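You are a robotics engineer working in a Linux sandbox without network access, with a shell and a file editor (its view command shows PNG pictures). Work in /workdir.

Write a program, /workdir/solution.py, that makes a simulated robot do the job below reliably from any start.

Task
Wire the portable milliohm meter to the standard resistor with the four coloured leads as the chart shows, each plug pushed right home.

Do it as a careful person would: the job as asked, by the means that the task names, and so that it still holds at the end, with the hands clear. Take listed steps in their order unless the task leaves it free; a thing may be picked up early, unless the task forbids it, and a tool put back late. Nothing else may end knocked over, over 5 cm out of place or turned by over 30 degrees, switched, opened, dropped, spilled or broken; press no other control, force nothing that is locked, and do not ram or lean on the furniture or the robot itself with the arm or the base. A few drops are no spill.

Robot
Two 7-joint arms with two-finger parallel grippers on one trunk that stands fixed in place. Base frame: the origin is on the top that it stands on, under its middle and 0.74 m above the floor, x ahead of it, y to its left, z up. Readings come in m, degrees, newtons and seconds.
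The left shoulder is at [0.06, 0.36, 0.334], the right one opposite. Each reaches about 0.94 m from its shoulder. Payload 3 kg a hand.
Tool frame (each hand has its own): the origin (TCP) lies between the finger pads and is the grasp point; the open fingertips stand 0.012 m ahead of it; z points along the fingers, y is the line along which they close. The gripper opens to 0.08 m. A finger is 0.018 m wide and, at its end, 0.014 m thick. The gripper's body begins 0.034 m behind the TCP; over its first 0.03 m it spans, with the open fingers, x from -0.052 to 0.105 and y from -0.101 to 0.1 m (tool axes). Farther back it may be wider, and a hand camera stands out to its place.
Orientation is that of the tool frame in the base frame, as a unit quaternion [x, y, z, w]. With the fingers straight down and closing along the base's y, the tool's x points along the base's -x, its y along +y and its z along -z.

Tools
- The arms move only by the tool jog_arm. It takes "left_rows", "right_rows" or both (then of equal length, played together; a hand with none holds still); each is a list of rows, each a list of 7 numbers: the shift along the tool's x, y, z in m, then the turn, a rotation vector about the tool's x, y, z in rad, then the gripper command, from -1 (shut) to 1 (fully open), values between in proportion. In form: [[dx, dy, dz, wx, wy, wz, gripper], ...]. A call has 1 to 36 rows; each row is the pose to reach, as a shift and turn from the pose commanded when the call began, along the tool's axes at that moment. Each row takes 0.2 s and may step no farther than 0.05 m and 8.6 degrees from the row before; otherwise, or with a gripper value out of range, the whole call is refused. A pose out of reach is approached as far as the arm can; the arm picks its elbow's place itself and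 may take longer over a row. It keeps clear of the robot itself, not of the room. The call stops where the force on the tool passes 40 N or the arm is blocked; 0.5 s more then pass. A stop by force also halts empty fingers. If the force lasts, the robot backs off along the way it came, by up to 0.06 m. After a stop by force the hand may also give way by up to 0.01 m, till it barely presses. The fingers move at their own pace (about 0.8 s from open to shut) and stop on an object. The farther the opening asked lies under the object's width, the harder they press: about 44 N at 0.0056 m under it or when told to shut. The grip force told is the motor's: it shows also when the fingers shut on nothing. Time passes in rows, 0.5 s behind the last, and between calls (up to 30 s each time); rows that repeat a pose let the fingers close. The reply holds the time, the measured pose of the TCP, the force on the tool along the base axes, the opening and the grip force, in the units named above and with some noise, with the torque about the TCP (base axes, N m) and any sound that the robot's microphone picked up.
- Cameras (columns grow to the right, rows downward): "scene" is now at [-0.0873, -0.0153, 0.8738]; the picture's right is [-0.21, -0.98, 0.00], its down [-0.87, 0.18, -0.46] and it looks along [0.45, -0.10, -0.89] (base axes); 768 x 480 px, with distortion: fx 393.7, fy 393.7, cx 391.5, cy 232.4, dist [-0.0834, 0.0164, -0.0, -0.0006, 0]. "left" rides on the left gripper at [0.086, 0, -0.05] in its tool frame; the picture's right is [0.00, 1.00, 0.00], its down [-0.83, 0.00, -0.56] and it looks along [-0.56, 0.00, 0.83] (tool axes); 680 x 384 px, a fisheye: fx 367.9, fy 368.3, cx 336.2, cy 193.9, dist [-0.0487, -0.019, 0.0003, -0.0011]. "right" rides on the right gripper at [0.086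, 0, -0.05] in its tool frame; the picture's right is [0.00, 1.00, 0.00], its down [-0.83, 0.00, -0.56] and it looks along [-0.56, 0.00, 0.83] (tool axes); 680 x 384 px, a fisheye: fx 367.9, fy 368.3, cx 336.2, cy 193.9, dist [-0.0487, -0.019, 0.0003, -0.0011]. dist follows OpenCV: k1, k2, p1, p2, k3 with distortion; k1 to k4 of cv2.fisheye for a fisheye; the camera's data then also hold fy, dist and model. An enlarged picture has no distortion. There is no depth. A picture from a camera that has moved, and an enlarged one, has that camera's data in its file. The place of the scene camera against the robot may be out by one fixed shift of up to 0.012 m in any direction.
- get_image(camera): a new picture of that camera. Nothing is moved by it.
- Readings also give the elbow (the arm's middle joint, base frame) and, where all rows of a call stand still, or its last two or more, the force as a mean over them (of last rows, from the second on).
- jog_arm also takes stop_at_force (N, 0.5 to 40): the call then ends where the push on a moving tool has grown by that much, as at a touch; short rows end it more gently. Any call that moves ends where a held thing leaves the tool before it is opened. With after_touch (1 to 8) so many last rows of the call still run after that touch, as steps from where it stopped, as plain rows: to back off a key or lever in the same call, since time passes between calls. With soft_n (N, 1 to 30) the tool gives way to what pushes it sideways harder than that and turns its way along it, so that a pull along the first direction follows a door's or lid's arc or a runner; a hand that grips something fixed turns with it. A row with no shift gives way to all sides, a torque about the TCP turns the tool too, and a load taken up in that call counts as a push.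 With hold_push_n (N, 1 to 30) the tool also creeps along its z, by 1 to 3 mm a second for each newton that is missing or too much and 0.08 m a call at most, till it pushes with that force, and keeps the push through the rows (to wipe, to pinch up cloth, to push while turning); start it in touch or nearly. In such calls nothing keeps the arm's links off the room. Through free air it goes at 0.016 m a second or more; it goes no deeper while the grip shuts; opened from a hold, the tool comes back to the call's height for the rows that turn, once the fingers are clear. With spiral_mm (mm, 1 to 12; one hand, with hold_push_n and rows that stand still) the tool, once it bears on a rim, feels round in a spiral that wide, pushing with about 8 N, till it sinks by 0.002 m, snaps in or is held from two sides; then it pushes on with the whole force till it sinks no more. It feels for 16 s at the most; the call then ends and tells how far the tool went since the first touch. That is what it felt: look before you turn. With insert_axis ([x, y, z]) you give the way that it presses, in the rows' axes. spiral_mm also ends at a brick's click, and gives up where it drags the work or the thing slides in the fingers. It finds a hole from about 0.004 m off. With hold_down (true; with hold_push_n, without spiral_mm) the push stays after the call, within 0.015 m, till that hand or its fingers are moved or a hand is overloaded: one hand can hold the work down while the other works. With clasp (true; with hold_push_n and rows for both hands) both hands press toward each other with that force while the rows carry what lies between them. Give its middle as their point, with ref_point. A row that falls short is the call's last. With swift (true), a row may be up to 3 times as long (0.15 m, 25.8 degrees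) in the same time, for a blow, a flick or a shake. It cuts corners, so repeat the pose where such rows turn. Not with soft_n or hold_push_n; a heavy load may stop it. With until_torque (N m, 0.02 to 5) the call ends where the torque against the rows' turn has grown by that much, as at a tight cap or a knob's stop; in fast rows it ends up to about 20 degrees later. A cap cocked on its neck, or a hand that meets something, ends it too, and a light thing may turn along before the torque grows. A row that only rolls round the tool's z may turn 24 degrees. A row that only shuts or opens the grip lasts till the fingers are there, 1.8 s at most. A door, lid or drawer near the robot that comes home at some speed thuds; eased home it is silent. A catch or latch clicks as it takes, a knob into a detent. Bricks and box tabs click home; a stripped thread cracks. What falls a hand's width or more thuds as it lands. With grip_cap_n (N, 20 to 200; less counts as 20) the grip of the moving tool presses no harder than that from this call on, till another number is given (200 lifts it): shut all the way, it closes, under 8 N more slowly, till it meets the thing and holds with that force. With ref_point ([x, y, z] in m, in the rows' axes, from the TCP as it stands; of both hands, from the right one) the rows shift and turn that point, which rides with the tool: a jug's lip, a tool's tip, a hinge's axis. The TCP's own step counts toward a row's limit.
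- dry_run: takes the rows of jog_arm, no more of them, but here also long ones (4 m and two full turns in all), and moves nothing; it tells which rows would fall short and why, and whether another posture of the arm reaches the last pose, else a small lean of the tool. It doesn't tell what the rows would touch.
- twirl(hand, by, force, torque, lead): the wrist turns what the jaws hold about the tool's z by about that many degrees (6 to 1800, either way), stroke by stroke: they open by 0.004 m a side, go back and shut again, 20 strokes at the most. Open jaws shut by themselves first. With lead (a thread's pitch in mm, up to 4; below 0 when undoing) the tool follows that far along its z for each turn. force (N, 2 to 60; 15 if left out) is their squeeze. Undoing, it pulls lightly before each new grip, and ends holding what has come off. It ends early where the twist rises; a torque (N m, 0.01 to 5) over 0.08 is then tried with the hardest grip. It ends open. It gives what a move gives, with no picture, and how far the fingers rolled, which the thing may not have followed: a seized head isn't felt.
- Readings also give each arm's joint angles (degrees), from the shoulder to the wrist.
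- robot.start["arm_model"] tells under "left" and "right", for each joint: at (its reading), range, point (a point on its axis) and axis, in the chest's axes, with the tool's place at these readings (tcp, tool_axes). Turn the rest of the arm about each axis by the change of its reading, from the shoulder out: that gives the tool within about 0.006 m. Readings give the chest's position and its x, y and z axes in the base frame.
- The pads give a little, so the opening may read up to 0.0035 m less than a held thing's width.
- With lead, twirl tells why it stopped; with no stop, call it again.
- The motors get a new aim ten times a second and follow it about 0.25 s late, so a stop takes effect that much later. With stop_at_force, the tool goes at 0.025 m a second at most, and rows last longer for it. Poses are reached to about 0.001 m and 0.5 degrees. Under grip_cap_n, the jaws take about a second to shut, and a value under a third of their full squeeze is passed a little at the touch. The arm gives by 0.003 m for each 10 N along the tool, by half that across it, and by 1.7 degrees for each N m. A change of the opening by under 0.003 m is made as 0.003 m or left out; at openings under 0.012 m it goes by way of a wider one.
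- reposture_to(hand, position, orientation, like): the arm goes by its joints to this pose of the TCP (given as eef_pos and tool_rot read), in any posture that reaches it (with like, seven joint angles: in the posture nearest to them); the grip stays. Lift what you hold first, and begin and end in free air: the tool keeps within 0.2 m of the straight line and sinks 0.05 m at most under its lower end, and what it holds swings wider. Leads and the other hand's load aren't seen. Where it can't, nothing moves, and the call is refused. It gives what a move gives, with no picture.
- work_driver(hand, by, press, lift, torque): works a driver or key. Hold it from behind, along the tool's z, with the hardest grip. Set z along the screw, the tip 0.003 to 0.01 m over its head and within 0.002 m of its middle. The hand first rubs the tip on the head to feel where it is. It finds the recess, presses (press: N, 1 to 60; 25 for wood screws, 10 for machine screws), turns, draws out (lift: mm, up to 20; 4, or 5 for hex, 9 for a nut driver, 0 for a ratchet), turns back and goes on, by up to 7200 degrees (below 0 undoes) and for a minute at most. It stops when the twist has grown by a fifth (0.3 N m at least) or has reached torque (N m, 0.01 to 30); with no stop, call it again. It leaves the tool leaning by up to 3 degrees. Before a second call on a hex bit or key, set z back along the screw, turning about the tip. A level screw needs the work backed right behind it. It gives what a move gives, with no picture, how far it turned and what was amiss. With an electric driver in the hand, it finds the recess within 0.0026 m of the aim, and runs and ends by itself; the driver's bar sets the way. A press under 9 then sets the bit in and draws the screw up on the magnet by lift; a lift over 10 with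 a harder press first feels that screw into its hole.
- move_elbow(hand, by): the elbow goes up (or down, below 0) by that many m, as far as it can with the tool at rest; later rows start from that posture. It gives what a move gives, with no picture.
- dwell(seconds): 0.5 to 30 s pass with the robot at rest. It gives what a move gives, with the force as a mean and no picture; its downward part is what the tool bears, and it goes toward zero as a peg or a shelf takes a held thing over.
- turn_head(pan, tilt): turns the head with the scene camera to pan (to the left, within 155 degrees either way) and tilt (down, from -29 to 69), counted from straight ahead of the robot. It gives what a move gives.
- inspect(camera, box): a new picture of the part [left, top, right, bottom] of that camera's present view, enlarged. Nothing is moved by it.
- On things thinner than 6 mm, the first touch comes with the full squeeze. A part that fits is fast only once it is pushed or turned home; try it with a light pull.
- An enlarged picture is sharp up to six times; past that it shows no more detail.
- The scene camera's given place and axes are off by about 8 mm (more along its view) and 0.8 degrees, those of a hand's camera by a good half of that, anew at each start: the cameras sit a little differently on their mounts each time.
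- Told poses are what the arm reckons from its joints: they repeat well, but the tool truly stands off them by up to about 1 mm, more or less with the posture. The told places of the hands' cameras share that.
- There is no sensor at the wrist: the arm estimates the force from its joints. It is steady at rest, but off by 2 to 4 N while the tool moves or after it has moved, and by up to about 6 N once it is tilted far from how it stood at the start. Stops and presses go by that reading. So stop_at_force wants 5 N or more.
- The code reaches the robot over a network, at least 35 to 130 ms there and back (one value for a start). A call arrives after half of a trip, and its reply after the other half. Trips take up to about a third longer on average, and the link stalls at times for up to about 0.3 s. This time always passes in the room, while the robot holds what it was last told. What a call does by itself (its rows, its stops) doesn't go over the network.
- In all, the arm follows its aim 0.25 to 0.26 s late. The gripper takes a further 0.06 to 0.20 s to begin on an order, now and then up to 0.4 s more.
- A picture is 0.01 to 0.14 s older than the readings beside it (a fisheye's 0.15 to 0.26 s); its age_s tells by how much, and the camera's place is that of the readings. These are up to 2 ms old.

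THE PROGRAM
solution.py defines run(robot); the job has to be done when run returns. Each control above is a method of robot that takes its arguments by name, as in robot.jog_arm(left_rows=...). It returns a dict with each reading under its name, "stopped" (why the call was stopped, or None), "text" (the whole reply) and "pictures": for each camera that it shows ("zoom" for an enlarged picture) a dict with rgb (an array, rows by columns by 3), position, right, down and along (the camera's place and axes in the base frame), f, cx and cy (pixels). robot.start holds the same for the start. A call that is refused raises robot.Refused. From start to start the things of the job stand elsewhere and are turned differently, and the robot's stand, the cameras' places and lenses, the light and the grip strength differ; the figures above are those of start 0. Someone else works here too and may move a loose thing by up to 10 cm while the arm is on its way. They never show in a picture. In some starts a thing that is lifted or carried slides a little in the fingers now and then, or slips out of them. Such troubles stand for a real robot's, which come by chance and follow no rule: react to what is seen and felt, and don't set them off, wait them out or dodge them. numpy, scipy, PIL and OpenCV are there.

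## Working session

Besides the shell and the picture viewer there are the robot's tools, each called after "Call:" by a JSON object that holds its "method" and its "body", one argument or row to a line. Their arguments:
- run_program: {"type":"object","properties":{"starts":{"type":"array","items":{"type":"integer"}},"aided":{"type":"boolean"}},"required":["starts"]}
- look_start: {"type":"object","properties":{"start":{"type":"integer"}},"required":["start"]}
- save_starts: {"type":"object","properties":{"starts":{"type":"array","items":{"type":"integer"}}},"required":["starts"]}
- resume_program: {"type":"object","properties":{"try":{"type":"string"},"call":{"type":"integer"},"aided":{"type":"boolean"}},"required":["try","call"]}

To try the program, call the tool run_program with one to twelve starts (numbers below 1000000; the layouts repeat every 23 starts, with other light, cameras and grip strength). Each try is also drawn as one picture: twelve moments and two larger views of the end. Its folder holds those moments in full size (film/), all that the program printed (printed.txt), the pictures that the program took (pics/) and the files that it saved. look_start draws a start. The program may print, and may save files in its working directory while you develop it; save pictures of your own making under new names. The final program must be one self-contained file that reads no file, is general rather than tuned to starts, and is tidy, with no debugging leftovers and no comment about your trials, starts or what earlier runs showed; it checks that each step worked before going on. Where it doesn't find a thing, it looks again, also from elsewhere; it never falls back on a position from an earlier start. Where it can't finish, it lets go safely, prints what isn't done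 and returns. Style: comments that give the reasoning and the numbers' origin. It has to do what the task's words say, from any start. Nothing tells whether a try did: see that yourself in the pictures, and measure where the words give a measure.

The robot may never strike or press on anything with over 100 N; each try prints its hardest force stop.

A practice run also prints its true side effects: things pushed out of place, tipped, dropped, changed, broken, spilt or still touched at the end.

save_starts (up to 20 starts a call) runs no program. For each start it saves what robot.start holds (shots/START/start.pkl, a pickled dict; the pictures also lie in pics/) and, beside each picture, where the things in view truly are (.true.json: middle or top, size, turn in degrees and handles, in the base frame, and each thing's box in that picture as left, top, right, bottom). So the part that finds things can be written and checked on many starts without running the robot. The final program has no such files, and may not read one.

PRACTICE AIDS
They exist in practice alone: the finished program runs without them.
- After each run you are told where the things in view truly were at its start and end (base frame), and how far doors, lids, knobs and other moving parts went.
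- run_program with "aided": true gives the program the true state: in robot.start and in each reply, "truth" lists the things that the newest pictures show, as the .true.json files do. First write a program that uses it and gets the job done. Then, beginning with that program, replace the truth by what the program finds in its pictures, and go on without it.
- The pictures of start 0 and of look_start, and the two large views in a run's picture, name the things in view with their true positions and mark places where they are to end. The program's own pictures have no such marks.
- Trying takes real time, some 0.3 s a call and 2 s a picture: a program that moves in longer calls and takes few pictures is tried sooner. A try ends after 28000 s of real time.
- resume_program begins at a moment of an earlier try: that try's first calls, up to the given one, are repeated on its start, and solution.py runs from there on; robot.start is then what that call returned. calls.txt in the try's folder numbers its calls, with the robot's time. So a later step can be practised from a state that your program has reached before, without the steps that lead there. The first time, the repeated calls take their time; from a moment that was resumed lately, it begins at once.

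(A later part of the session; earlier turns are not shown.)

```bash
cd /workdir; sed -n 1,520p solution.py
```

```text
"""Wires the milliohm meter to the standard resistor with the four leads, as the chart shows.

Each hand's camera is first calibrated on the eight sockets. Then, for every plug: the bench is
searched from several sides, one hand takes the plug, the other hand's camera measures how it sits
in the fingers, the pin is felt into its socket and pressed home, and a close picture confirms it.
After a step that fails, the hands are cleared and the plug is looked for anew.

Lengths are in m, angles in degrees and forces in N; places are in the base frame unless told otherwise.
"""

import itertools

import cv2
import numpy as np
from scipy.optimize import least_squares
from scipy.spatial.transform import Rotation

UP = np.array([0.0, 0.0, 1.0])

# The chart: lead colour -> (socket of the meter, socket of the resistor).
CHART = {"red": ("I+", "C1"), "yellow": ("U+", "P1"), "green": ("U-", "P2"), "black": ("I-", "C2")}

# Sizes of the parts (m), measured in enlarged pictures. A panel's frame has its origin in the
# panel's middle, x toward the top of its lettering and y to the reader's left.
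PANEL_HEIGHT = 0.068
BOARD_HEIGHT = 0.012
PANEL_HALF = {"meter": (0.070, 0.105), "resistor": (0.070, 0.075)}
SOCKETS = {
    "I+": ("meter", "red", (-0.035, 0.0675)),
    "U+": ("meter", "yellow", (-0.035, 0.0225)),
    "U-": ("meter", "green", (-0.035, -0.0225)),
    "I-": ("meter", "black", (-0.035, -0.0675)),
    "C1": ("resistor", "brass", (0.030, 0.040)),
    "P1": ("resistor", "brass", (-0.028, 0.040)),
    "C2": ("resistor", "brass", (0.030, -0.040)),
    "P2": ("resistor", "brass", (-0.028, -0.040)),
}
COLLAR_RADIUS = 0.0093
COLLAR_HEIGHT = PANEL_HEIGHT + 0.0004


# ---------------------------------------------------------------------------- geometry

def unit(vector):
    vector = np.asarray(vector, float)
    return vector / np.linalg.norm(vector, axis=-1, keepdims=True)


def heading(yaw):
    """The level unit vector of a direction given in degrees from x toward y."""
    yaw = np.radians(yaw)
    return np.stack([np.cos(yaw), np.sin(yaw), np.zeros_like(yaw)], -1)


def yaw_of(vector):
    return float(np.degrees(np.arctan2(vector[1], vector[0])))


def wrap(angle, middle=0.0):
    return (angle - middle + 180.0) % 360.0 - 180.0 + middle


def turn2d(yaw):
    cos, sin, _ = heading(yaw)
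    return np.array([[cos, -sin], [sin, cos]])


def on_panel(pose, local, height=COLLAR_HEIGHT):
    """Base-frame points of panel-frame points, for a panel at pose (x, y, yaw)."""
    flat = np.asarray(local) @ turn2d(pose[2]).T + pose[:2]
    return np.concatenate([flat, np.full(flat.shape[:-1] + (1,), height)], -1)


def ramp(value, low, high):
    return np.clip((value - low) / (high - low), 0.0, 1.0)


def level_grid(middle, half, step, height, yaw=0.0):
    """A raster of points on a level plane: rows run along its x, columns along its y."""
    along_x, along_y = (np.arange(-round(h / step), round(h / step) + 1) * step for h in half)
    local = np.stack(np.meshgrid(along_x, along_y, indexing="ij"), -1)
    return on_panel(np.array([middle[0], middle[1], yaw]), local, height).astype(np.float32)


class View:
    """A picture with its camera. mount is that camera's error (shift, turn) in its own axes."""

    def __init__(self, picture, mount=np.zeros(6)):
        self.picture, self.mount = picture, mount
        self.rgb = np.asarray(picture["rgb"], np.float32)
        told = np.column_stack([picture["right"], picture["down"], picture["along"]])
        self.origin = np.asarray(picture["position"]) + told @ mount[:3]
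        self.axes = told @ Rotation.from_rotvec(mount[3:]).as_matrix()
        self.focal = np.array([picture["f"], picture.get("fy", picture["f"])])
        self.centre = np.array([picture["cx"], picture["cy"]])
        self.size = np.array(self.rgb.shape[1::-1])
        self.colours = {}

    def project(self, points):
        local = (np.asarray(points) - self.origin) @ self.axes
        flat = local[..., :2] / np.maximum(local[..., 2:], 1e-4)
        model, dist = self.picture.get("model"), self.picture.get("dist")
        if dist is not None:
            radius = np.maximum(np.hypot(flat[..., :1], flat[..., 1:]), 1e-9)
            if model == "fisheye":
                angle = np.arctan(radius)
                flat = flat * (angle / radius * np.polyval([*dist[::-1], 1.0], angle * angle))
            else:
                # The tangential terms come to less than a pixel.
                flat = flat * np.polyval([dist[4], dist[1], dist[0], 1.0], radius * radius)
        return flat * self.focal + self.centre

    def shows(self, points, margin=2):
        pixels = self.project(points)
        return np.all((pixels > margin) & (pixels < self.size - 1 - margin), -1)

    def sample(self, points, image=None):
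        """The picture's (or image's) values at base-frame points; 0 outside the picture."""
        image = self.rgb if image is None else image
        pixels = np.clip(self.project(points), -9, 9999).astype(np.float32)
        values = cv2.remap(image, pixels.reshape(len(pixels), -1, 2), None, cv2.INTER_LINEAR)
        return values.reshape(pixels.shape[:-1] + image.shape[2:])


# ---------------------------------------------------------------------------- sockets

SPOKES = heading(np.arange(0.0, 360.0, 7.5))


def peak_offset(profiles):
    """Sub-sample place of each row's maximum, by a parabola through its three top values."""
    rows = np.arange(len(profiles))
    top = np.clip(profiles.argmax(1), 1, profiles.shape[1] - 2)
    before, at, after = (profiles[rows, top + k] for k in (-1, 0, 1))
    return top + np.clip(0.5 * (before - after) / np.minimum(before - 2 * at + after, -1e-9), -1, 1)


def fit_collar(view, guess):
    """Fits a circle to a collar's outer edge. Gives its middle and the share of the edge seen."""
    step = 0.0002
    radii = COLLAR_RADIUS + np.arange(-12, 13) * step
    middle = np.array([guess[0], guess[1], COLLAR_HEIGHT])
    for _ in range(2):
        colours = view.sample(middle + SPOKES[:, None] * radii[:, None])
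        contrast = unit(np.median(colours[:, -1] - colours[:, 0], 0) + 1e-6)
        edge = (peak_offset(np.gradient(colours @ contrast, axis=1)) - 12) * step
        terms = np.column_stack([SPOKES[:, :2], np.ones(len(SPOKES))])
        weight = np.ones(len(SPOKES))
        for _ in range(6):
            fit = np.linalg.lstsq(terms * weight[:, None], edge * weight, rcond=None)[0]
            miss = np.abs(edge - terms @ fit)
            weight = 1.0 / (1.0 + (miss / 0.0004) ** 2)
        middle[:2] += fit[:2]
    return middle, float(np.mean(miss < 0.0005)) * (abs(fit[2]) < 0.001)


def collar_kind(ring, panel):
    """Names a collar from its colour against that of the panel round it."""
    red, green, blue = ring / (panel + 1.0)
    if red + green > 2.7 or (red > 1.25 * blue and green > 1.1 * blue and blue > 0.85):
        return "brass"
    if red > 1.3 * green:
        return "red"
    if green > 1.15 * red:
        return "green"
    return "yellow" if green > 1.15 * blue else "black"


def find_collars(view, middle, half):
    """All free socket collars within a level window, as (middle, kind)."""
    step = 0.001
    grid = level_grid(middle, half, step, COLLAR_HEIGHT)
    plan = view.sample(grid)
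    radius = np.hypot(*np.mgrid[-14:15, -14:15]) * step
    zones = []
    # A collar is an even ring from 5 to 9.3 mm, on an even panel, round a middle of another colour.
    for inner, outer in ((0.0, 0.004), (0.006, 0.0083), (0.0108, 0.0128)):
        kernel = ((radius >= inner) & (radius <= outer)).astype(np.float32)
        kernel /= kernel.sum()
        mean = cv2.filter2D(plan, -1, kernel)
        zones.append((mean, (cv2.filter2D(plan * plan, -1, kernel) - mean * mean).sum(2)))
    (core, _), (ring, ring_spread), (panel, panel_spread) = zones
    contrast = np.minimum(((ring - panel) ** 2).sum(2), 6.0 * ((ring - core) ** 2).sum(2))
    score = contrast / (ring_spread + panel_spread + 100.0)
    collars = []
    for row, col in np.argwhere((score > 1.2) & (score == cv2.dilate(score, np.ones((15, 15))))):
        place, seen = fit_collar(view, grid[row, col])
        if seen > 0.7:
            collars.append((place, collar_kind(ring[row, col], panel[row, col])))
    return collars


def covered_spots(view, place):
    """Where a plug or a cord shows on and round the collar near place, from its middle. A bare collar is
    of one colour all round, and so is the panel next to it; shadows come to 0.18, black on brass to 0.36."""
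    rings = np.multiply.outer(np.add.outer((0.007, 0.0115), (-0.0006, 0.0, 0.0006)), SPOKES)
    middles = level_grid(place, (0.003, 0.003), 0.0006, COLLAR_HEIGHT).reshape(-1, 3)
    colours = np.log(view.sample(middles[:, None, None, None] + rings).mean(2) + 15.0)
    change = colours - np.median(colours, 2, keepdims=True)
    shade = change.mean(3, keepdims=True)
    oddness = np.hypot(np.linalg.norm(change - shade, axis=3), 0.5 * shade[..., 0])
    best = np.minimum(oddness, 0.25).sum((1, 2)).argmin()
    spots = rings[:, 1][oddness[best] > 0.25]
    # A cord is three spots wide.
    return spots if len(spots) >= 3 else spots[:0]


def is_bare(view, place):
    return not len(covered_spots(view, place))


def eyelet_shows(view, place):
    """Seen end on, a plug passes for a collar of its own colour, but it hides the metal eyelet. On the
    meter that is 2.2 times as bright as the bore at least; a plug's boot comes to 1.7."""
    bore, eyelet = (np.median(view.sample(place + radius * SPOKES).min(1)) + 10.0 for radius in (0.0007, 0.0035))
    return eyelet > 2.0 * bore


def panel_poses(collars, names, yaw=0.0):
    """All poses of a panel that put these of its sockets on collars. A single one leaves the yaw as given."""
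    layout = np.array([SOCKETS[name][2] for name in names])
    poses = []
    for (first, _), (last, _) in itertools.product(collars, repeat=2):
        if len(names) > 1:
            yaw = wrap(yaw_of(last - first) - yaw_of(layout[-1] - layout[0]))
        pose = np.array([*((first + last)[:2] - turn2d(yaw) @ (layout[0] + layout[-1])) / 2, yaw])
        nearest = [min(collars, key=lambda collar: np.linalg.norm(collar[0] - place))
                   for place in on_panel(pose, layout)]
        misses = np.linalg.norm([place for place, _ in nearest] - on_panel(pose, layout), axis=1)
        # Glare may bleach the colour of one collar in four.
        alike = np.mean([kind == SOCKETS[name][1] for (_, kind), name in zip(nearest, names)])
        if misses.max() < 0.005 and alike >= 0.75:
            poses.append(pose)
    return poses


def find_panel(view, collars, panel):
    """The pose of a panel all of whose four sockets are among the collars, or None."""
    names = [name for name in SOCKETS if SOCKETS[name][0] == panel]

    def lettering(pose):
        # The resistor's sockets fit both ways round; each label stands 20 mm above its socket.
        labels = on_panel(pose, np.add([SOCKETS[name][2] for name in names], (0.020, 0.0)))
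        return sum(view.sample(level_grid(label, (0.007, 0.010), 0.001, PANEL_HEIGHT, pose[2])).std()
                   for label in labels)

    return max(panel_poses(collars, names), key=lettering, default=None)


def calibrate(sightings, panels):
    """Solves for a hand camera's mounting error and the panels' poses from (picture, socket, pixel).

    The sockets stand still while the hand turns over them, so what seems to move is that error.
    """
    def unpack(values):
        return values[:6], dict(zip(panels, values[6:].reshape(-1, 3)))

    def misses(values):
        mount, poses = unpack(values)
        # Priors from the stated mounting errors (about 5 mm, more along the view, and half a
        # degree); a sighting is good to 0.5 mm, as the arm's own reckoning is.
        out = [mount[:3] / (0.0035, 0.0035, 0.006), mount[3:] / 0.006]
        for picture, names, pixels in sightings:
            view = View({**picture, "rgb": np.zeros((1, 1, 3))}, mount)
            places = np.array([on_panel(poses[SOCKETS[n][0]], SOCKETS[n][2]) for n in names])
            metres = np.linalg.norm(places - view.origin, axis=1, keepdims=True) / view.focal
            out.append(((view.project(places) - pixels) * metres / 0.0005).ravel())
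        return np.concatenate(out)

    start = np.concatenate([np.zeros(6), *panels.values()])
    return unpack(least_squares(misses, start, loss="soft_l1", f_scale=2.0, x_scale="jac").x)


# ---------------------------------------------------------------------------- plugs

# A plug (m): a square body with rounded edges, the pin ahead of it, a boot and the cord behind.
BODY_HALF_LENGTH = 0.015
BODY_HALF_WIDTH = 0.006
BODY_ROUNDING = 0.002
PIN_LENGTH = 0.016
PIN_RADIUS = 0.002
PIN_REACH = BODY_HALF_LENGTH + PIN_LENGTH
# The boot's two rims: their radii, and their heights over the collar with the plug right home.
BOOT_RADII = (0.0031, 0.0046)
BOOT_HEIGHTS = (0.0406, 0.030)
# Openings as they read on a plug held by its flats and on a cord; the pads give 1 to 2 mm.
NARROWEST_FLAT, WIDEST_FLAT = 0.0098, 0.0125
THINNEST_CORD, THICKEST_CORD = 0.001, 0.005
# Where its outline is checked, from the body's middle: along the boot, the body and the pin.
STATIONS = np.concatenate([np.linspace(-0.024, -0.018, 4), np.linspace(-0.012, 0.012, 11),
                           np.linspace(0.019, 0.029, 8)])


def likeness(rgb, colour):
    """From 0 to 1, how much pixels look like a lead of that colour, or like the blue bench.

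    Each ramp lies between the lead's own values and those of its nearest look-alike: yellow for
    red, the wooden board for yellow, the shaded bench for green and black.
    """
    red, green, blue = np.moveaxis(rgb, -1, 0)
    top = np.maximum(np.maximum(red, green), blue) + 3.0
    if colour == "red":
        return ramp((red - np.maximum(green, blue)) / top, 0.25, 0.45)
    if colour == "yellow":
        return ramp((np.minimum(red, green) - blue) / top, 0.30, 0.43)
    if colour == "green":
        return ramp((green - np.maximum(red, blue)) / top, 0.10, 0.26)
    bluish = (blue - red) / top
    if colour == "blue":
        return ramp(bluish, 0.30, 0.40)
    # How blue the bench comes out depends on the camera: 0.5 to 0.6.
    bench = np.median(np.append(bluish[bluish > 0.4], 0.5))
    tint = (np.maximum(red, green) - np.minimum(np.minimum(red, green), blue)) / top
    return ramp(bench - bluish, 0.08, 0.24) * ramp(tint, 0.42, 0.26) * ramp(top, 140.0, 105.0) * (top > 3.0)


def colour_map(view, colour):
    if colour not in view.colours:
        view.colours[colour] = likeness(cv2.GaussianBlur(view.rgb, (0, 0), 0.6), colour).astype(np.float32)
    return view.colours[colour]


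class Plug:
    """A plug's pose: the middle of its body, and axes (toward the pin, sideways, upward)."""

    def __init__(self, colour, middle, axes, score=0.0):
        self.colour, self.middle, self.axes, self.score = colour, np.asarray(middle, float), axes, score
        self.axis = axes[:, 0]
        self.tip = self.middle + PIN_REACH * self.axis

    def out_of(self, origin, axes):
        """This plug, given in a frame with that origin and those axes, in the frame round it."""
        return Plug(self.colour, origin + axes @ self.middle, axes @ self.axes, self.score)

    def into(self, origin, axes):
        return self.out_of(-origin @ axes, axes.T)

    def on_edge(self):
        """This plug rolled onto an edge, as a twisted cord may hold it."""
        roll = Rotation.from_euler("x", 45.0, degrees=True).as_matrix()
        return Plug(self.colour, self.middle, self.axes @ roll, self.score)


class Cord(Plug):
    """A straight piece of cord, given as a plug that would lie in its place."""


def level_axes(axis):
    """Axes with the first along axis and the second level."""
    side = unit(np.cross(UP, axis) + [0.0, 1e-9, 0.0])
    return np.column_stack([axis, side, np.cross(axis, side)])


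def stencil(along, across):
    return np.array(list(itertools.product(along, across))) / 1000.0


# Where a plug's colour has to be, and where not, in mm along and across it from the body's middle.
BODY_MARKS = stencil((-13, -9, -4, 0, 4, 9, 13), (-4, 0, 4))
BOOT_MARKS = stencil((-18, -20, -22, -25, -28), (0,))
FLANK_MARKS = stencil((-12, -6, 0, 6, 12), (-11, -8.5, 8.5, 11))
NECK_MARKS = stencil((-20, -24), (-9, -6, 6, 9))
FRONT_MARKS = stencil((19, 22, 26), (-4, 0, 4))
CORD_MARKS = stencil(range(-15, 16, 3), (0,))


def shares(view, colour, middles, axes, *stencils):
    """For each stencil, laid on these middles and directions: how much of it shows that colour."""
    frames = np.stack([axes, unit(np.cross(axes, middles - view.origin))], 1)
    return [view.sample(middles[:, None] + marks @ frames, colour_map(view, colour)).mean(1) for marks in stencils]


def plug_score(view, colour, middles, axes):
    """From 0 to 1, how well plugs with these middles and directions match the picture."""
    body, boot, flank, neck, front = shares(view, colour, middles, axes,
                                            BODY_MARKS, BOOT_MARKS, FLANK_MARKS, NECK_MARKS, FRONT_MARKS)
    score = body ** 2 * (0.3 + 0.7 * boot) * (1.0 - flank) * (1.0 - 0.6 * neck) * (1.0 - 0.7 * front)
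    if colour == "black":
        # In dim light a pin passes for black as well, but it is still the brighter end.
        pin, boot = (view.sample(middles[:, None] + way * BOOT_MARKS[:, :1] * axes[:, None])[..., 0].mean(1)
                     for way in (-1, 1))
        score *= ramp(pin / (boot + 1.0), 0.5, 1.1)
    return score


def distinct(found):
    """The likely ones among finds, best first and each once. A cord across a plug halves its score."""
    plugs = []
    for plug in sorted(found, key=lambda plug: -plug.score):
        if plug.score > 0.3 and all(np.linalg.norm(plug.middle - other.middle) > 0.011 for other in plugs):
            plugs.append(plug)
    return plugs


def spot_plugs(view, colour, middle, half, height=BODY_HALF_WIDTH):
    """Plug-shaped blobs within a level window, best first, placed as if they lay at that height."""
    step = 0.0015
    grid = level_grid(middle, half, step, height)
    mask = (view.sample(grid, colour_map(view, colour)) > 0.5).astype(np.uint8)
    depth = cv2.GaussianBlur(cv2.distanceTransform(mask, cv2.DIST_L2, 5), (0, 0), 1.0) * step
    # A cord is 2 mm deep, a plug's body 6 mm, and more where it lies nearer to the camera.
    cores = (depth > 0.0037) & (depth < 0.014) & (depth == cv2.dilate(depth, np.ones((11, 11))))
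    seeds = []
    for seed in grid[cores].astype(float):
        if all(np.linalg.norm(seed - other) > 0.007 for other in seeds):
            seeds.append(seed)
    tries = np.array(list(itertools.product(np.arange(0, 360, 10), np.arange(-12, 13, 3) / 1000.0)))
    axes = heading(tries[:, 0])
    found = []
    for seed in seeds:
        middles = seed + axes * tries[:, 1:]
        scores = plug_score(view, colour, middles, axes)
        best = scores.argmax()
        found.append(Plug(colour, middles[best], level_axes(axes[best]), float(scores[best])))
    return distinct(found)


def outline(plug, view):
    """The sides of boot, body and pin, and the body's front, as that view shows them. Each entry is
    a point from the body's middle and its outward direction."""
    sight = unit(plug.middle - view.origin)
    across = unit(np.cross(plug.axis, sight))
    ahead, toward = np.cross(sight, across), np.cross(plug.axis, across)
    inner = BODY_HALF_WIDTH - BODY_ROUNDING
    half_width = inner * np.abs(across @ plug.axes).sum() + BODY_ROUNDING
    widths = np.interp(STATIONS, (-0.025, -0.015, -0.014, 0.015, 0.016),
                       (*BOOT_RADII, half_width, half_width, PIN_RADIUS))
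    sides = [(station * plug.axis + width * normal, normal)
             for normal in (across, -across) for station, width in zip(STATIONS, widths)]
    edge = ((BODY_HALF_LENGTH - BODY_ROUNDING) * plug.axis + inner * np.sign(ahead @ toward) * toward
            + BODY_ROUNDING * ahead)
    front = [(edge + offset * across, ahead) for offset in np.linspace(-0.0036, 0.0036, 7)]
    return np.array(sides), np.array(front)


def crispness(view, points, steps):
    """From 0 to 1, how sharp an edge lies between the points a step before and behind these."""
    change = np.linalg.norm(view.sample(points + steps) - view.sample(points - steps), axis=-1)
    return change / (change + 20.0)


def edge_contrast(view, colour, points, normals, bare=False):
    """Up to 1, how well an outline (the last axis but one) follows an edge. Half of it is for any
    crisp step, half for the lead's colour ending there. On bare metal that colour counts against
    it, since a cord is just as thick as the pin; not so black, which the pin mirrors."""
    steps = normals[..., None, :] * np.linspace(0.00025, 0.0014, 4)[:, None]
    within, without = (view.sample(points[..., None, :] + way * steps, colour_map(view, colour)).mean(-1)
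                       for way in (-1, 1))
    coloured = np.where(bare, -0.5 * within * (colour != "black"), within - without)
    return 0.5 * (coloured + crispness(view, points, steps[..., 0, :])).mean(-1)


def pin_shows(view, plug):
    """Whether both sides of the pin show in their places: true fits come to 0.5 and more, misfits to 0.44."""
    points, normals = outline(plug, view)[0].swapaxes(0, 1)
    sides = crispness(view, plug.middle + points, 0.0003 * normals).reshape(2, -1)
    return sides[:, STATIONS > BODY_HALF_LENGTH].mean(1).min() > 0.47


def fit_plug(view, plug, normal, reach, turn):
    """Slides (within reach) and turns (within turn, degrees) the plug in the plane square to
    normal until its outline fits the view. Its score is then the contrast of that outline."""
    across = np.cross(normal, plug.axis)
    on_pin = np.tile(STATIONS > BODY_HALF_LENGTH, 2)
    middle, axes = plug.middle, plug.axes
    for span, angle in ((reach, turn), (reach / 5, turn / 5)):
        sides, front = outline(Plug(plug.colour, middle, axes), view)
        turns = Rotation.from_rotvec(np.radians(np.linspace(-angle, angle, 21))[:, None] * normal).as_matrix()
        shifts = np.linspace(-span, span, 21)[:, None] * across
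        points, normals = np.einsum("tij,pkj->ktpi", turns, sides)
        contrast = edge_contrast(view, plug.colour, middle + shifts[:, None, None] + points, normals, on_pin)
        shift, turned = np.unravel_index(contrast.argmax(), contrast.shape)
        middle, axes = middle + shifts[shift], turns[turned] @ axes
        points, normals = np.einsum("ij,pkj->kpi", turns[turned], front)
        slides = np.linspace(-span, span, 41)[:, None] * axes[:, 0]
        ending = edge_contrast(view, plug.colour, middle + slides[:, None] + points, normals)
        if ending.max() > 0.25:
            middle = middle + slides[ending.argmax()]
    return Plug(plug.colour, middle, axes, float(contrast.max()))


def locate_plugs(views, colour, middle, half):
    """The plugs that two or more views agree on, best first. Where the lines of sight meet tells a
    plug's height, and rules out look-alikes on the floor or on the hand itself."""
    plugs = []
    heights = np.arange(-0.004, PANEL_HEIGHT + 0.02, 0.002)[:, None]
    for view in views:
        for blob in spot_plugs(view, colour, middle, half):
            sight = blob.middle - view.origin
            middles = view.origin + sight * (heights - view.origin[2]) / sight[2]
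            scores = np.sort([plug_score(other, colour, middles, np.broadcast_to(blob.axis, middles.shape))
                              for other in views], 0)
            total = scores.sum(0)
            weights = np.maximum(total - 0.9 * total.max(), 0.0) + 1e-9
            agreement = float(np.sqrt(scores[-2:, total.argmax()].prod()))
            plugs.append(Plug(colour, np.average(middles, 0, weights), blob.axes, agreement))
    return distinct(plugs)


def vivid(view):
    """The view with the colours of thin things raised: a cord three pixels wide takes on the bench's."""
    detail = view.rgb - cv2.medianBlur(view.rgb.astype(np.uint8), 11)
    rgb = np.clip(view.rgb + 0.6 * (detail - detail.mean(2, keepdims=True)), 1, 255)
    return View({**view.picture, "rgb": rgb}, view.mount)


def locate_cords(views, colour, middle, half):
    """Straight pieces of a cord, about 3 cm apart, that most of the views show lying on the bench top."""
    views = [vivid(view) for view in views]
    grid = level_grid(middle, half, 0.0015, PIN_RADIUS)
    # Blurred by 3 mm, a cord comes to about 0.5 and a plug's body to nearly 1.
    seen = cv2.GaussianBlur(np.median([view.sample(grid, colour_map(view, colour)) for view in views], 0), (0, 0), 2.0)
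    axes = heading(np.arange(0.0, 180.0, 6.0))
    cords = []
    for seed in grid[(seen > 0.2) & (seen < 0.85) & (seen == cv2.dilate(seen, np.ones((21, 21))))]:
        middles = np.broadcast_to(seed, axes.shape)
        # Bare bench on both sides leaves room for the fingers, and rules out the furniture's dark edges.
        line, bench = np.median([shares(view, colour, middles, axes, CORD_MARKS)
                                 + shares(view, "blue", middles, axes, FLANK_MARKS) for view in views], 0)
        scores = line - 4.0 * (1.0 - bench)
```

```bash
cd /workdir; sed -n 520,1060p solution.py
```

```text
        scores = line - 4.0 * (1.0 - bench)
        cords.append(Cord(colour, (*seed[:2], BODY_HALF_WIDTH), level_axes(axes[scores.argmax()]), float(scores.max())))
    return distinct(cords)


def new_cord_length(before, after, colour, middle, half):
    """How much cord has come into a level window between two views from one place. Shadows and the
    robot's own parts change the picture too, but in patches more than 9 mm wide."""
    step = 0.001
    grid = level_grid(middle, half, step, middle[2])
    change = np.linalg.norm(np.log((after.sample(grid) + 10.0) / (before.sample(grid) + 10.0)), axis=2)
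    thin = cv2.morphologyEx(change, cv2.MORPH_TOPHAT, np.ones((9, 9))) > 0.7
    return np.sum(thin & (after.sample(grid, colour_map(after, colour)) > 0.5)) * step ** 2 / (2 * PIN_RADIUS)


def gap_under(view, colour, socket):
    """How far the plug in that socket stands off home, in a view from the side; None if none shows.

    It goes by the two rims of the boot, which stand clear of any cord on the panel."""
    toward = unit((view.origin - socket) * (1, 1, 0))
    across = np.cross(UP, toward)
    body = socket + 0.018 * UP + BODY_MARKS @ np.array([UP, across])
    if view.sample(body, colour_map(view, colour)).mean() < 0.5:
        return None
    gaps = np.arange(-0.0015, 0.012, 0.0001)
    score = 1.0
    for height, radius in zip(BOOT_HEIGHTS, BOOT_RADII):
        rims = (socket + radius * toward + (height + gaps)[:, None, None] * UP
                + np.linspace(-0.9, 0.9, 15)[:, None] * radius * across)
        score = score * crispness(view, rims, 0.0002 * UP).mean(1)
    return float(gaps[score.argmax()])


# ---------------------------------------------------------------------------- arms

# A hand's pose is (x, y, z, yaw, tilt): the TCP, the direction toward which the hand leans, and
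# by how many degrees. The fingers always close along a level line. With a tilt above 0 the
# camera is on the upper side.
DOWN = np.diag([-1.0, 1.0, -1.0])
CAMERA_PLACE = np.array([0.086, 0.0, -0.05])
CAMERA_SIGHT = unit([-0.56, 0.0, 0.83])
CAMERA_DOWN_TILT = 34.0
FULL_OPENING = 0.08
# A little under the limits of a row, since the commanded pose is known only as it is measured.
ROW_STEP = 0.045
ROW_TURN = 8.0
# 22 rows turn by under 180 degrees, where a rotation vector is still unambiguous.
CALL_ROWS = 22
# Within this distance of its shoulder, and this high, a swinging hand passes short of the chart.
SWING_RADIUS, SWING_HEIGHT = 0.50, 0.27
# Wrist to shoulder (m): the elbow meets its stops at 0.21 and 0.72.
LEAST_STRETCH, EASY_STRETCH, MOST_STRETCH = 0.222, 0.29, 0.69


def block(xs, ys, zs):
    """Points at most 15 mm apart that fill a box."""
    ticks = [np.linspace(low, high, 2 + int((high - low) / 0.015)) for low, high in (xs, ys, zs)]
    return np.array(list(itertools.product(*ticks)))


# The hand's bulk in the tool frame: the fingers opened for a plug, the gripper's body, the box
# behind it, the camera and the wrist.
HULL = np.concatenate([
    block((-0.008, 0.008), (-0.026, 0.026), (-0.034, 0.011)),
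    block((-0.022, 0.022), (-0.101, 0.101), (-0.107, -0.035)),
    block((-0.052, -0.022), (-0.030, 0.030), (-0.082, -0.046)),
    block((0.022, 0.0965), (-0.025, 0.025), (-0.083, -0.0503)),
    block((-0.050, 0.050), (-0.050, 0.050), (-0.140, -0.110)),
    block((-0.070, 0.070), (-0.060, 0.060), (-0.260, -0.140))])


def tool_axes(pose):
    return Rotation.from_euler("ZY", pose[3:], degrees=True).as_matrix() @ DOWN


def pose_with(local, place, yaw, tilt):
    """The hand pose that puts the tool-frame point local at place."""
    pose = np.array([0.0, 0.0, 0.0, yaw, tilt])
    pose[:3] = place - tool_axes(pose) @ local
    return pose


def viewpoint(target, distance, yaw, tilt):
    """The hand pose whose camera looks at target from that distance."""
    return pose_with(CAMERA_PLACE + distance * CAMERA_SIGHT, np.asarray(target), yaw, tilt)


def shifted(pose, shift):
    return pose + np.append(shift, (0.0, 0.0))


def drawn_back(pose, distance):
    return shifted(pose, -distance * tool_axes(pose)[:, 2])


class Setback(Exception):
    """A step did not work; the caller may put things right and try again."""


class Arm:
    """One arm with its gripper and camera. Both arms share one dict of the latest readings."""

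    def __init__(self, robot, readings, side):
        self.robot, self.readings, self.side = robot, readings, side
        self.sign = 1.0 if side == "left" else -1.0
        chest = np.array(readings["chest position"])
        bases = {hand: chest + robot.start["arm_model"][hand]["point"][0] for hand in ("left", "right")}
        self.base = bases[side]
        # What of the robot stands on the bench: the arms' feet and the head's mast, with their radii.
        self.columns = [(bases["left"], 0.09), (bases["right"], 0.09), (chest, 0.05)]
        self.mount = np.zeros(6)
        self.opening = FULL_OPENING
        self.lens = robot.start["pictures"][side]
        self.heard_snap = False
        self.settled = False

    def reading(self, name):
        return np.array(self.readings[f"{self.side}_{name}"], float)

    def pose(self):
        """The measured pose. The last joint tells which whole turn its yaw is in."""
        place = self.reading("eef_pos")
        axes = Rotation.from_quat(self.reading("tool_rot")).as_matrix()
        yaw = wrap(yaw_of(axes[:, 1]) - 90.0,
                   yaw_of(place - self.base) + self.sign * self.reading("joint angles")[6])
        return np.array([*place, yaw, np.degrees(np.arctan2(-axes[:, 2] @ heading(yaw), -axes[2, 2]))])

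    def is_at(self, goal):
        miss = self.pose() - goal
        # After a hard push, an arm that is stretched far ends its next move up to 10 mm short.
        return np.linalg.norm(miss[:3]) < 0.014 and np.abs(wrap(miss[3:])).max() < 4.0

    def easy_yaw(self, place, yaw):
        """That direction, in the whole turn nearest the middle of the last joint's range (-45)."""
        return wrap(yaw, yaw_of(place - self.base) - 45.0 * self.sign)

    def stretch(self, pose):
        """How far the wrist is from the shoulder in that pose, with the elbow up. The lengths
        are the arm model's: TCP to last joint, its offset from the wrist, and the upper arm."""
        fingers = tool_axes(pose)[:, 2]
        joint = pose[:3] - 0.207 * fingers - self.base
        to_elbow = 0.32 * UP - joint
        return np.linalg.norm(joint + 0.088 * unit(to_elbow - (to_elbow @ fingers) * fingers))

    def is_cramped(self, pose):
        """Whether the hand would meet one of the columns. From 0.2 m up, the shoulders jut out."""
        points = pose[:3] + HULL @ tool_axes(pose).T
        return any(np.any(np.hypot(*(points - place).T[:2]) < radius + 0.05 * (points[:, 2] > 0.2))
                   for place, radius in self.columns)

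    def bearing(self, pose):
        """The direction from the shoulder to the last joint."""
        return yaw_of(pose[:3] - 0.207 * tool_axes(pose)[:, 2] - self.base)

    def can_take(self, pose):
        # Down at the bench, the wrist meets its stops once the fingers point 35 degrees outward.
        outward = tool_axes(pose)[:, 2] @ heading(self.bearing(pose))
        # More than 0.1 m past the robot's middle, the forearm comes too near the other arm.
        return (outward < 0.58 and self.sign * pose[1] > -0.1
                and LEAST_STRETCH < self.stretch(pose) < MOST_STRETCH and not self.is_cramped(pose))

    def roomy(self, pose):
        """That pose, moved until the elbow is well off its stop and the hand clear of the robot."""
        while self.stretch(pose) < EASY_STRETCH:
            pose = shifted(pose, 0.01 * heading(yaw_of(pose[:3] - self.base)))
        while self.is_cramped(pose):
            pose = shifted(pose, (0.01, 0.0, 0.0))
        return pose

    def path(self, goals, step=ROW_STEP, turn=ROW_TURN):
        poses = [self.pose()]
        for goal in goals:
            change = goal - poses[-1]
            count = max(1.0, np.linalg.norm(change[:3]) / step, np.linalg.norm(change[3:]) / turn)
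            poses += list(np.linspace(poses[-1], goal, int(np.ceil(count)) + 1)[1:])
        return poses[1:]

    def rows(self, poses):
        place = self.reading("eef_pos")
        axes = Rotation.from_quat(self.reading("tool_rot")).as_matrix()
        return [np.concatenate([(pose[:3] - place) @ axes,
                                Rotation.from_matrix(axes.T @ tool_axes(pose)).as_rotvec()])
                for pose in poses]

    def arguments(self, rows):
        grip = 2.0 * self.opening / FULL_OPENING - 1.0
        return {f"{self.side}_rows": [[*map(float, row), grip] for row in rows]}

    def jog(self, rows, **options):
        reply = self.robot.jog_arm(**self.arguments(rows), **options)
        self.readings.update(reply)
        self.heard_snap |= "snap" in reply["text"]
        self.settled = False
        return reply

    def settle(self):
        """A picture is a quarter of a second old, so one taken right after a move is off by up to 4 mm."""
        if not self.settled:
            self.readings.update(self.robot.dwell(seconds=0.5))
        self.settled = True

    def raise_elbow(self):
        """Over many rows the elbow wanders aside, until the shoulder meets its stop."""
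        if abs((self.reading("elbow") - self.base) @ heading(self.bearing(self.pose()) + 90.0)) > 0.17:
            self.readings.update(self.robot.move_elbow(hand=self.side, by=0.2))
            self.settled = False

    def reaches(self, *goals):
        poses = self.path(goals, 4 * ROW_STEP, 4 * ROW_TURN)
        return "every row is in reach" in self.robot.dry_run(**self.arguments(self.rows(poses)))["text"]

    def move(self, *goals, step=ROW_STEP):
        """Goes through free air by way of the goals, and checks that it has arrived."""
        poses = self.path(goals, step)
        for part in np.array_split(poses, -(-len(poses) // CALL_ROWS)):
            if np.linalg.norm(self.rows(part[:1])[0] / ([0.05] * 3 + [0.15] * 3), np.inf) > 1.0:
                break
            stopped = self.jog(self.rows(part))["stopped"]
            if stopped:
                raise Setback(f"the {self.side} arm {stopped}")
        if not self.is_at(goals[-1]):
            self.settle()
        if not self.is_at(goals[-1]):
            raise Setback(f"the {self.side} arm fell short of its goal")

    def drawn_in(self, pose):
        reach = max(np.hypot(*(part[:3] - self.base)[:2]) for part in (pose, drawn_back(pose, 0.207)))
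        return self.roomy(shifted(pose, max(SWING_HEIGHT - pose[2], 0.0) * UP
                                  - max(reach - SWING_RADIUS, 0.0) * heading(self.bearing(pose))))

    def swing(self, goal):
        """Takes the empty hand from one high pose to another by its joints, with the elbow on top.
        The hand goes in an arc, so it is drawn in for that; one of over 90 degrees takes two calls."""
        start, end = self.drawn_in(self.pose()), self.drawn_in(goal)
        if not self.is_at(start):
            self.move(start)
        stops = [end]
        if abs(self.bearing(end) - self.bearing(start)) > 90.0:
            ahead = self.base + 0.36 * heading((self.bearing(end) + self.bearing(start)) / 2)
            stops.insert(0, np.array([*ahead, (start[3] + end[3]) / 2, 0.0]))
        for stop in stops:
            bearing = self.bearing(stop)
            posture = [-self.sign * bearing, 0.0, 0.0, 135.0, 0.0, 80.0, self.sign * (stop[3] - bearing)]
            try:
                self.readings.update(self.robot.reposture_to(
                    hand=self.side, position=stop[:3].tolist(), like=[float(angle) for angle in posture],
                    orientation=Rotation.from_matrix(tool_axes(stop)).as_quat().tolist()))
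                self.settled = False
            except self.robot.Refused:
                self.move(stop)
            if self.readings["stopped"]:
                raise Setback(f"the {self.side} arm {self.readings['stopped']}")
        if not self.is_at(goal):
            self.move(goal)

    def feel(self, goal, force, step=0.005):
        """Goes slowly toward goal; tells whether it touched something on the way."""
        return bool(self.jog(self.rows(self.path([goal], step)), stop_at_force=force)["stopped"])

    def grip(self, opening):
        """Opens or shuts the fingers where they are; gives the opening that they reach."""
        self.opening = opening
        self.jog(np.zeros((2, 6)))
        return float(self.reading("width"))

    def look(self, points=None, margin=0.0):
        """A picture from the hand's camera; enlarged, if points (with a margin in m) are given."""
        self.settle()
        if points is None:
            return View(self.robot.get_image(camera=self.side)["pictures"][self.side], self.mount)
        axes = Rotation.from_quat(self.reading("tool_rot")).as_matrix()
        along = axes @ CAMERA_SIGHT
        wide = View({**self.lens, "position": self.reading("eef_pos") + axes @ CAMERA_PLACE,
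                     "right": axes[:, 1], "down": np.cross(along, axes[:, 1]), "along": along}, self.mount)
        return View(enlarge(self.robot, self.side, wide, points, margin), self.mount)


def enlarge(robot, camera, wide, points, margin):
    """The enlarged picture of that part of the wide view which holds the points and a margin."""
    corners = margin * np.concatenate([wide.axes.T[:2], -wide.axes.T[:2]])
    pixels = wide.project(np.reshape(points, (-1, 1, 3)) + corners).reshape(-1, 2)
    low = np.clip(pixels.min(0), 0, wide.size - 40)
    high = np.clip(pixels.max(0), low + 40, wide.size)
    return robot.inspect(camera=camera, box=[int(v) for v in (*low, *high)])["pictures"]["zoom"]


# ---------------------------------------------------------------------------- bench

# The rest of the kit in the frame of the meter as it was laid out: the board under it, and the
# chart that leans back from the board's far edge.
BOARD_MIDDLE, BOARD_HALF = (0.055, -0.090), (0.160, 0.220)
CHART_MIDDLE, CHART_HALF, CHART_HEIGHT = (0.320, -0.020), (0.097, 0.240), 0.265
SEATED_TOP = PANEL_HEIGHT + 0.042
# With the TCP this high, a held plug passes over the arches of the cords that are plugged in.
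TRAVEL_HEIGHT = 0.21


class Bench:
    """What stands where on the bench, and which sockets have their plugs."""

    def __init__(self, panels):
        self.panels = dict(panels)
        self.kit = panels["meter"]
        self.seated = set()

    def socket(self, name):
        return on_panel(self.panels[SOCKETS[name][0]], SOCKETS[name][2])

    def middle(self):
        return np.mean([self.socket(name) for name in SOCKETS], 0)

    def free(self, names):
        return [name for name in names if name not in self.seated]

    def follow(self, view, panel):
        """Takes over a panel's new pose, if the view shows its free sockets more than 3 mm off."""
        names = self.free(name for name in SOCKETS if SOCKETS[name][0] == panel)
        if not names:
            return

        def shift(pose):
            return max(np.linalg.norm(on_panel(pose, SOCKETS[name][2]) - self.socket(name)) for name in names)

        before = self.panels[panel]
        collars = [collar for collar in find_collars(view, before, (0.15, 0.19)) if is_bare(view, collar[0])]
        pose = min(panel_poses(collars, names, before[2]), key=shift, default=before)
        if shift(pose) > 0.003:
            self.panels[panel] = pose

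    def sockets_seen(self, view, middle, reach):
        """The sockets round middle that the view shows in their places, each with how far off it seems."""
        return {name: place - self.socket(name) for place, _ in find_collars(view, middle, (reach, reach))
                for name in SOCKETS if np.linalg.norm(place - self.socket(name)) < 0.008}

    def bare_sockets(self, view, panel):
        return {name for name, offset in self.sockets_seen(view, self.panels[panel], 0.1).items()
                if is_bare(view, self.socket(name) + offset)
                and (SOCKETS[name][1] == "brass" or eyelet_shows(view, self.socket(name) + offset))}

    def beside_board(self, sign, distance):
        """The y of a line that far from the board's left (sign 1) or right edge; 0 gives its middle."""
        return on_panel(self.kit, BOARD_MIDDLE)[1] + sign * (BOARD_HALF[1] + distance)

    def height(self, points, margin=0.0, loose=()):
        """The top of whatever stands within margin of these points; loose are plugs lying about."""
        def local(pose):
            return (points[..., :2] - pose[:2]) @ turn2d(pose[2])

        def within(flat, half):
            return np.all(np.abs(flat) < np.add(half, margin), -1)

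        on_chart = local(self.kit) - CHART_MIDDLE
        slope = ramp(on_chart[..., 0] + margin, -CHART_HALF[0], CHART_HALF[0] - 0.01)
        tops = [BOARD_HEIGHT * within(local(self.kit) - BOARD_MIDDLE, BOARD_HALF),
                CHART_HEIGHT * slope * within(on_chart, CHART_HALF)]
        tops += [PANEL_HEIGHT * within(local(pose), PANEL_HALF[name]) for name, pose in self.panels.items()]
        tops += [SEATED_TOP * within(points[..., :2] - self.socket(name)[:2], BODY_HALF_WIDTH)
                 for name in self.seated]
        tops += [(plug.middle[2] + BODY_HALF_WIDTH)
                 * within(local([*plug.middle[:2], yaw_of(plug.axis)]), (BODY_HALF_LENGTH, BODY_HALF_WIDTH))
                 for plug in loose]
        return np.max(tops, 0)

    def clearance(self, pose, margin, loose=()):
        """How far the hand could sink from that pose."""
        points = pose[:3] + HULL @ tool_axes(pose).T
        return float(np.min(points[:, 2] - self.height(points, margin, loose)))

    def holds(self, pose):
        """Whether the hand stays this side of the chart's back; machines stand behind the bench."""
        return np.max(pose[0] + HULL @ tool_axes(pose)[0]) < on_panel(self.kit, CHART_MIDDLE)[0] + CHART_HALF[0] + 0.05

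    def aloft(self, arm, pose, height):
        """The pose over this one in which the hand is free to travel."""
        pose = arm.roomy(shifted(pose, max(height - pose[2], 0.0) * UP))
        return shifted(pose, max(0.03 - self.clearance(pose, 0.02), 0.0) * UP)

    def travel(self, arm, *goals, height=TRAVEL_HEIGHT):
        """Lifts the hand to that height at least, and takes it over the goals in turn."""
        poses = [arm.pose(), *arm.path(goals, 3 * ROW_STEP, 3 * ROW_TURN)]
        arm.move(*[self.aloft(arm, pose, height) for pose in poses])
        arm.raise_elbow()


# ---------------------------------------------------------------------------- grasps

# A plug lying flat is taken near its rear, with the hand leaning over its cord. It then points
# 40 degrees off the fingers, and stands upright once the hand leans that much the other way. With
# more tilt the gripper would meet the bench, with much less its camera would later meet the panel.
BEST_TILT, LEAST_TILT = 50.0, 43.0
GRASP_BACK = 0.011
GRASP_OPENING = 0.024
# Closing fingers turn a plug into line; from further askew, they also squeeze it toward their tips.
MOST_SKEW = 12.0
# Where the pads bear on a held plug (tool frame); it turns about this point when it slips.
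PAD_CONTACT = np.array([-0.004, 0.0, 0.007])


class Grasp:
    """A way for an arm to take a lying plug: with that tilt, turned by that much from leaning over
    the cord, and that far off the body toward the pin. Those that do not fit a socket serve to
    move the plug to a better place."""

    def __init__(self, arm, turn=0.0, tilt=BEST_TILT, off_body=0.0):
        self.arm, self.turn, self.tilt, self.off_body = arm, turn, tilt, off_body
        self.skew = wrap(2.0 * turn) / 2.0
        self.fits_socket = abs(turn) <= MOST_SKEW and tilt >= LEAST_TILT and not off_body
        self.opening = GRASP_OPENING + 0.0006 * max(abs(self.skew) - MOST_SKEW, 0.0)

    def pose(self, plug):
        place = plug.middle + (self.off_body - GRASP_BACK * self.fits_socket) * plug.axis
        # The fingers' lowest corner (12 mm ahead of the TCP, 9 mm aside) stays 1 mm off the top.
        place[2] += heading(self.tilt) @ (0.012, 0.009, 0.0) + 0.001 - BODY_HALF_WIDTH
        return np.array([*place, self.arm.easy_yaw(place, yaw_of(-plug.axis) + self.turn), self.tilt])

    def is_open(self, bench, plug, margin, loose=()):
        """Whether the hand can come down on the plug in this way."""
        pose = self.pose(plug)
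        return (self.arm.can_take(shifted(pose, 0.04 * UP)) and bench.holds(pose)
                and bench.clearance(pose, margin + (self.opening - GRASP_OPENING) / 2, loose) > 0.001)

    def cost(self, plug):
        """Lowest for a straight grasp that fits a socket, well within the arm's reach."""
        stretch = self.arm.stretch(shifted(self.pose(plug), 0.04 * UP))
        if self.fits_socket:
            detour = (BEST_TILT - self.tilt) / 5
        else:
            detour = 3.5 + self.tilt / 50 + abs(wrap(self.turn)) / 360 + 100 * abs(self.off_body)
        return detour + abs(self.skew) / 10 + 30 * max(0.26 - stretch, 0.0) + 10 * max(stretch - 0.5, 0.0)

    def has_caught(self, target, opening):
        """Whether fingers that have shut to that opening hold the target and no cord with it."""
        if isinstance(target, Cord):
            return THINNEST_CORD < opening < THICKEST_CORD
        widest = WIDEST_FLAT * np.abs(target.axes[2, 1:]).sum()
        return (THINNEST_CORD if self.off_body else NARROWEST_FLAT) < opening < widest

    def holding(self, colour):
        """The plug in the tool frame, as it lies in the fingers once they have turned it into line."""
        lying = Plug(colour, np.zeros(3), np.eye(3))
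        pose = self.pose(lying)
        pose[3] -= self.skew
        return lying.into(pose[:3], tool_axes(pose))


def all_grasps(arms):
    turns = np.add.outer((0.0, 180.0), (0.0, -MOST_SKEW, MOST_SKEW, -25.0, 25.0, -40.0, 40.0)).ravel()
    # Where no finger gets beside the body, the pin or the cord just behind the boot may be free.
    return [Grasp(*choice) for choice in itertools.product(
        arms, turns, (BEST_TILT, LEAST_TILT, 25.0, 0.0), (0.0, 0.026, -0.034))]


def pitch_of(held):
    """The angle between a held plug and the fingers."""
    return float(np.degrees(np.arctan2(held.axis[0], held.axis[2])))


def turned_in_hand(held, angle):
    turn = Rotation.from_euler("y", angle, degrees=True).as_matrix()
    return held.out_of(PAD_CONTACT - turn @ PAD_CONTACT, turn)


# ---------------------------------------------------------------------------- the job

# The hand works from behind a socket, so the resistor's front row (green, yellow) comes first.
ORDER = ("green", "yellow", "black", "red")
IN_FRONT = {"black": ["P2"], "red": ["P1"]}
MOST_SETBACKS = 12
# Where the pin is tried, from the aim. A socket draws it in from about 0.7 mm off, so a honeycomb of
# 1.2 mm leaves no gaps. The aim is least sure along x, where the plug may also turn in the fingers.
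HOPS = [np.zeros(3), *0.0012 * heading((0, 180, 60, 240, 120, 300)), *0.0024 * heading((0, 180))]
# Dark corners and loops of cord score up to 0.47, plugs in plain view 0.6 and more.
SURE_SCORE = 0.52
# With the TCP this high, a lead (0.49 m of cord and a plug) hangs clear of the bench.
HANGING_HEIGHT = 0.58
# Drawn up between two sockets 0.19 m apart, a cord is taut at 0.34 m.
CORD_REACH = 0.35
# The slack between them stands out to the side by this much; the arms' feet are 0.1 m in radius.
SLACK_REACH, FOOT_ROOM = 0.14, 0.11
# A plug takes up to about 25 N.
PUSH_FORCE = 30.0
# A plug's height is measured to about 0.3 mm; on a cord it stands 2 mm off home at least.
HOME_GAP = 0.0011
# Turns (degrees) that work a cord out from under a plug, and keep the gripper off the plugs next to it.
TWISTS = (0, 0, 0, 0, 0, 7, 14, 21, 14, 7, 0, -7, -14, -21, -14, -7, 0, 0)
# A standing plug is taken as with this tilt, so that the hand's camera stays above the panel.
REGRIP_TILT = 58.0


class Entangled(Exception):
    """A hand cannot leave without dragging the kit along."""


class Job:
    def __init__(self, robot):
        readings = dict(robot.start)
        self.robot = robot
        self.arms = [Arm(robot, readings, side) for side in ("left", "right")]
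        self.troubles = (Setback, robot.Refused)
        self.bench = None
        self.sides = {}
        self.surveys = {}
        self.failed_grasps = []
        self.awkward_places = []
        self.in_hand = None
        self.crossings = {}
        self.not_home = set()
        self.setbacks = dict.fromkeys(ORDER, 0)

    def other(self, arm):
        return self.arms[arm is self.arms[0]]

    def nearest_arm(self, place):
        return self.arms[int(place[1] < self.bench.beside_board(0, 0.0))]

    def rest(self, arm):
        """Takes an arm out to its own side, where it leaves the other the whole board."""
        pose = np.array([*(arm.base + 0.36 * heading(arm.sign * 65.0)), arm.sign * 65.0, 20.0])
        if not arm.is_at(pose):
            arm.swing(pose)

    # ------------------------------------------------------------------------ the kit

    def prepare(self):
        for arm in self.arms:
            # The hands start as low as the chart's top, and a swing may dip by 5 cm.
            arm.move(shifted(arm.pose(), max(0.35 - arm.pose()[2], 0.0) * UP))
            self.rest(arm)
        found = [self.calibrate(arm) for arm in self.arms]
        self.bench = Bench({name: (found[0][name] + found[1][name]) / 2 for name in PANEL_HALF})

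    def find_kit(self, arm):
        """Searches the part of the bench that both arms reach."""
        for x, y in ((0.32, -0.10), (0.28, -0.22), (0.36, 0.05), (0.45, -0.10), (0.30, 0.20)):
            arm.swing(viewpoint([x, y, PANEL_HEIGHT], 0.33, 0.0, CAMERA_DOWN_TILT))
            view = arm.look()
            collars = find_collars(view, (x, y), (0.18, 0.36))
            panels = {name: find_panel(view, collars, name) for name in PANEL_HALF}
            if all(pose is not None for pose in panels.values()):
                return view, Bench(panels)
        raise Setback("the meter and the resistor were not found")
```

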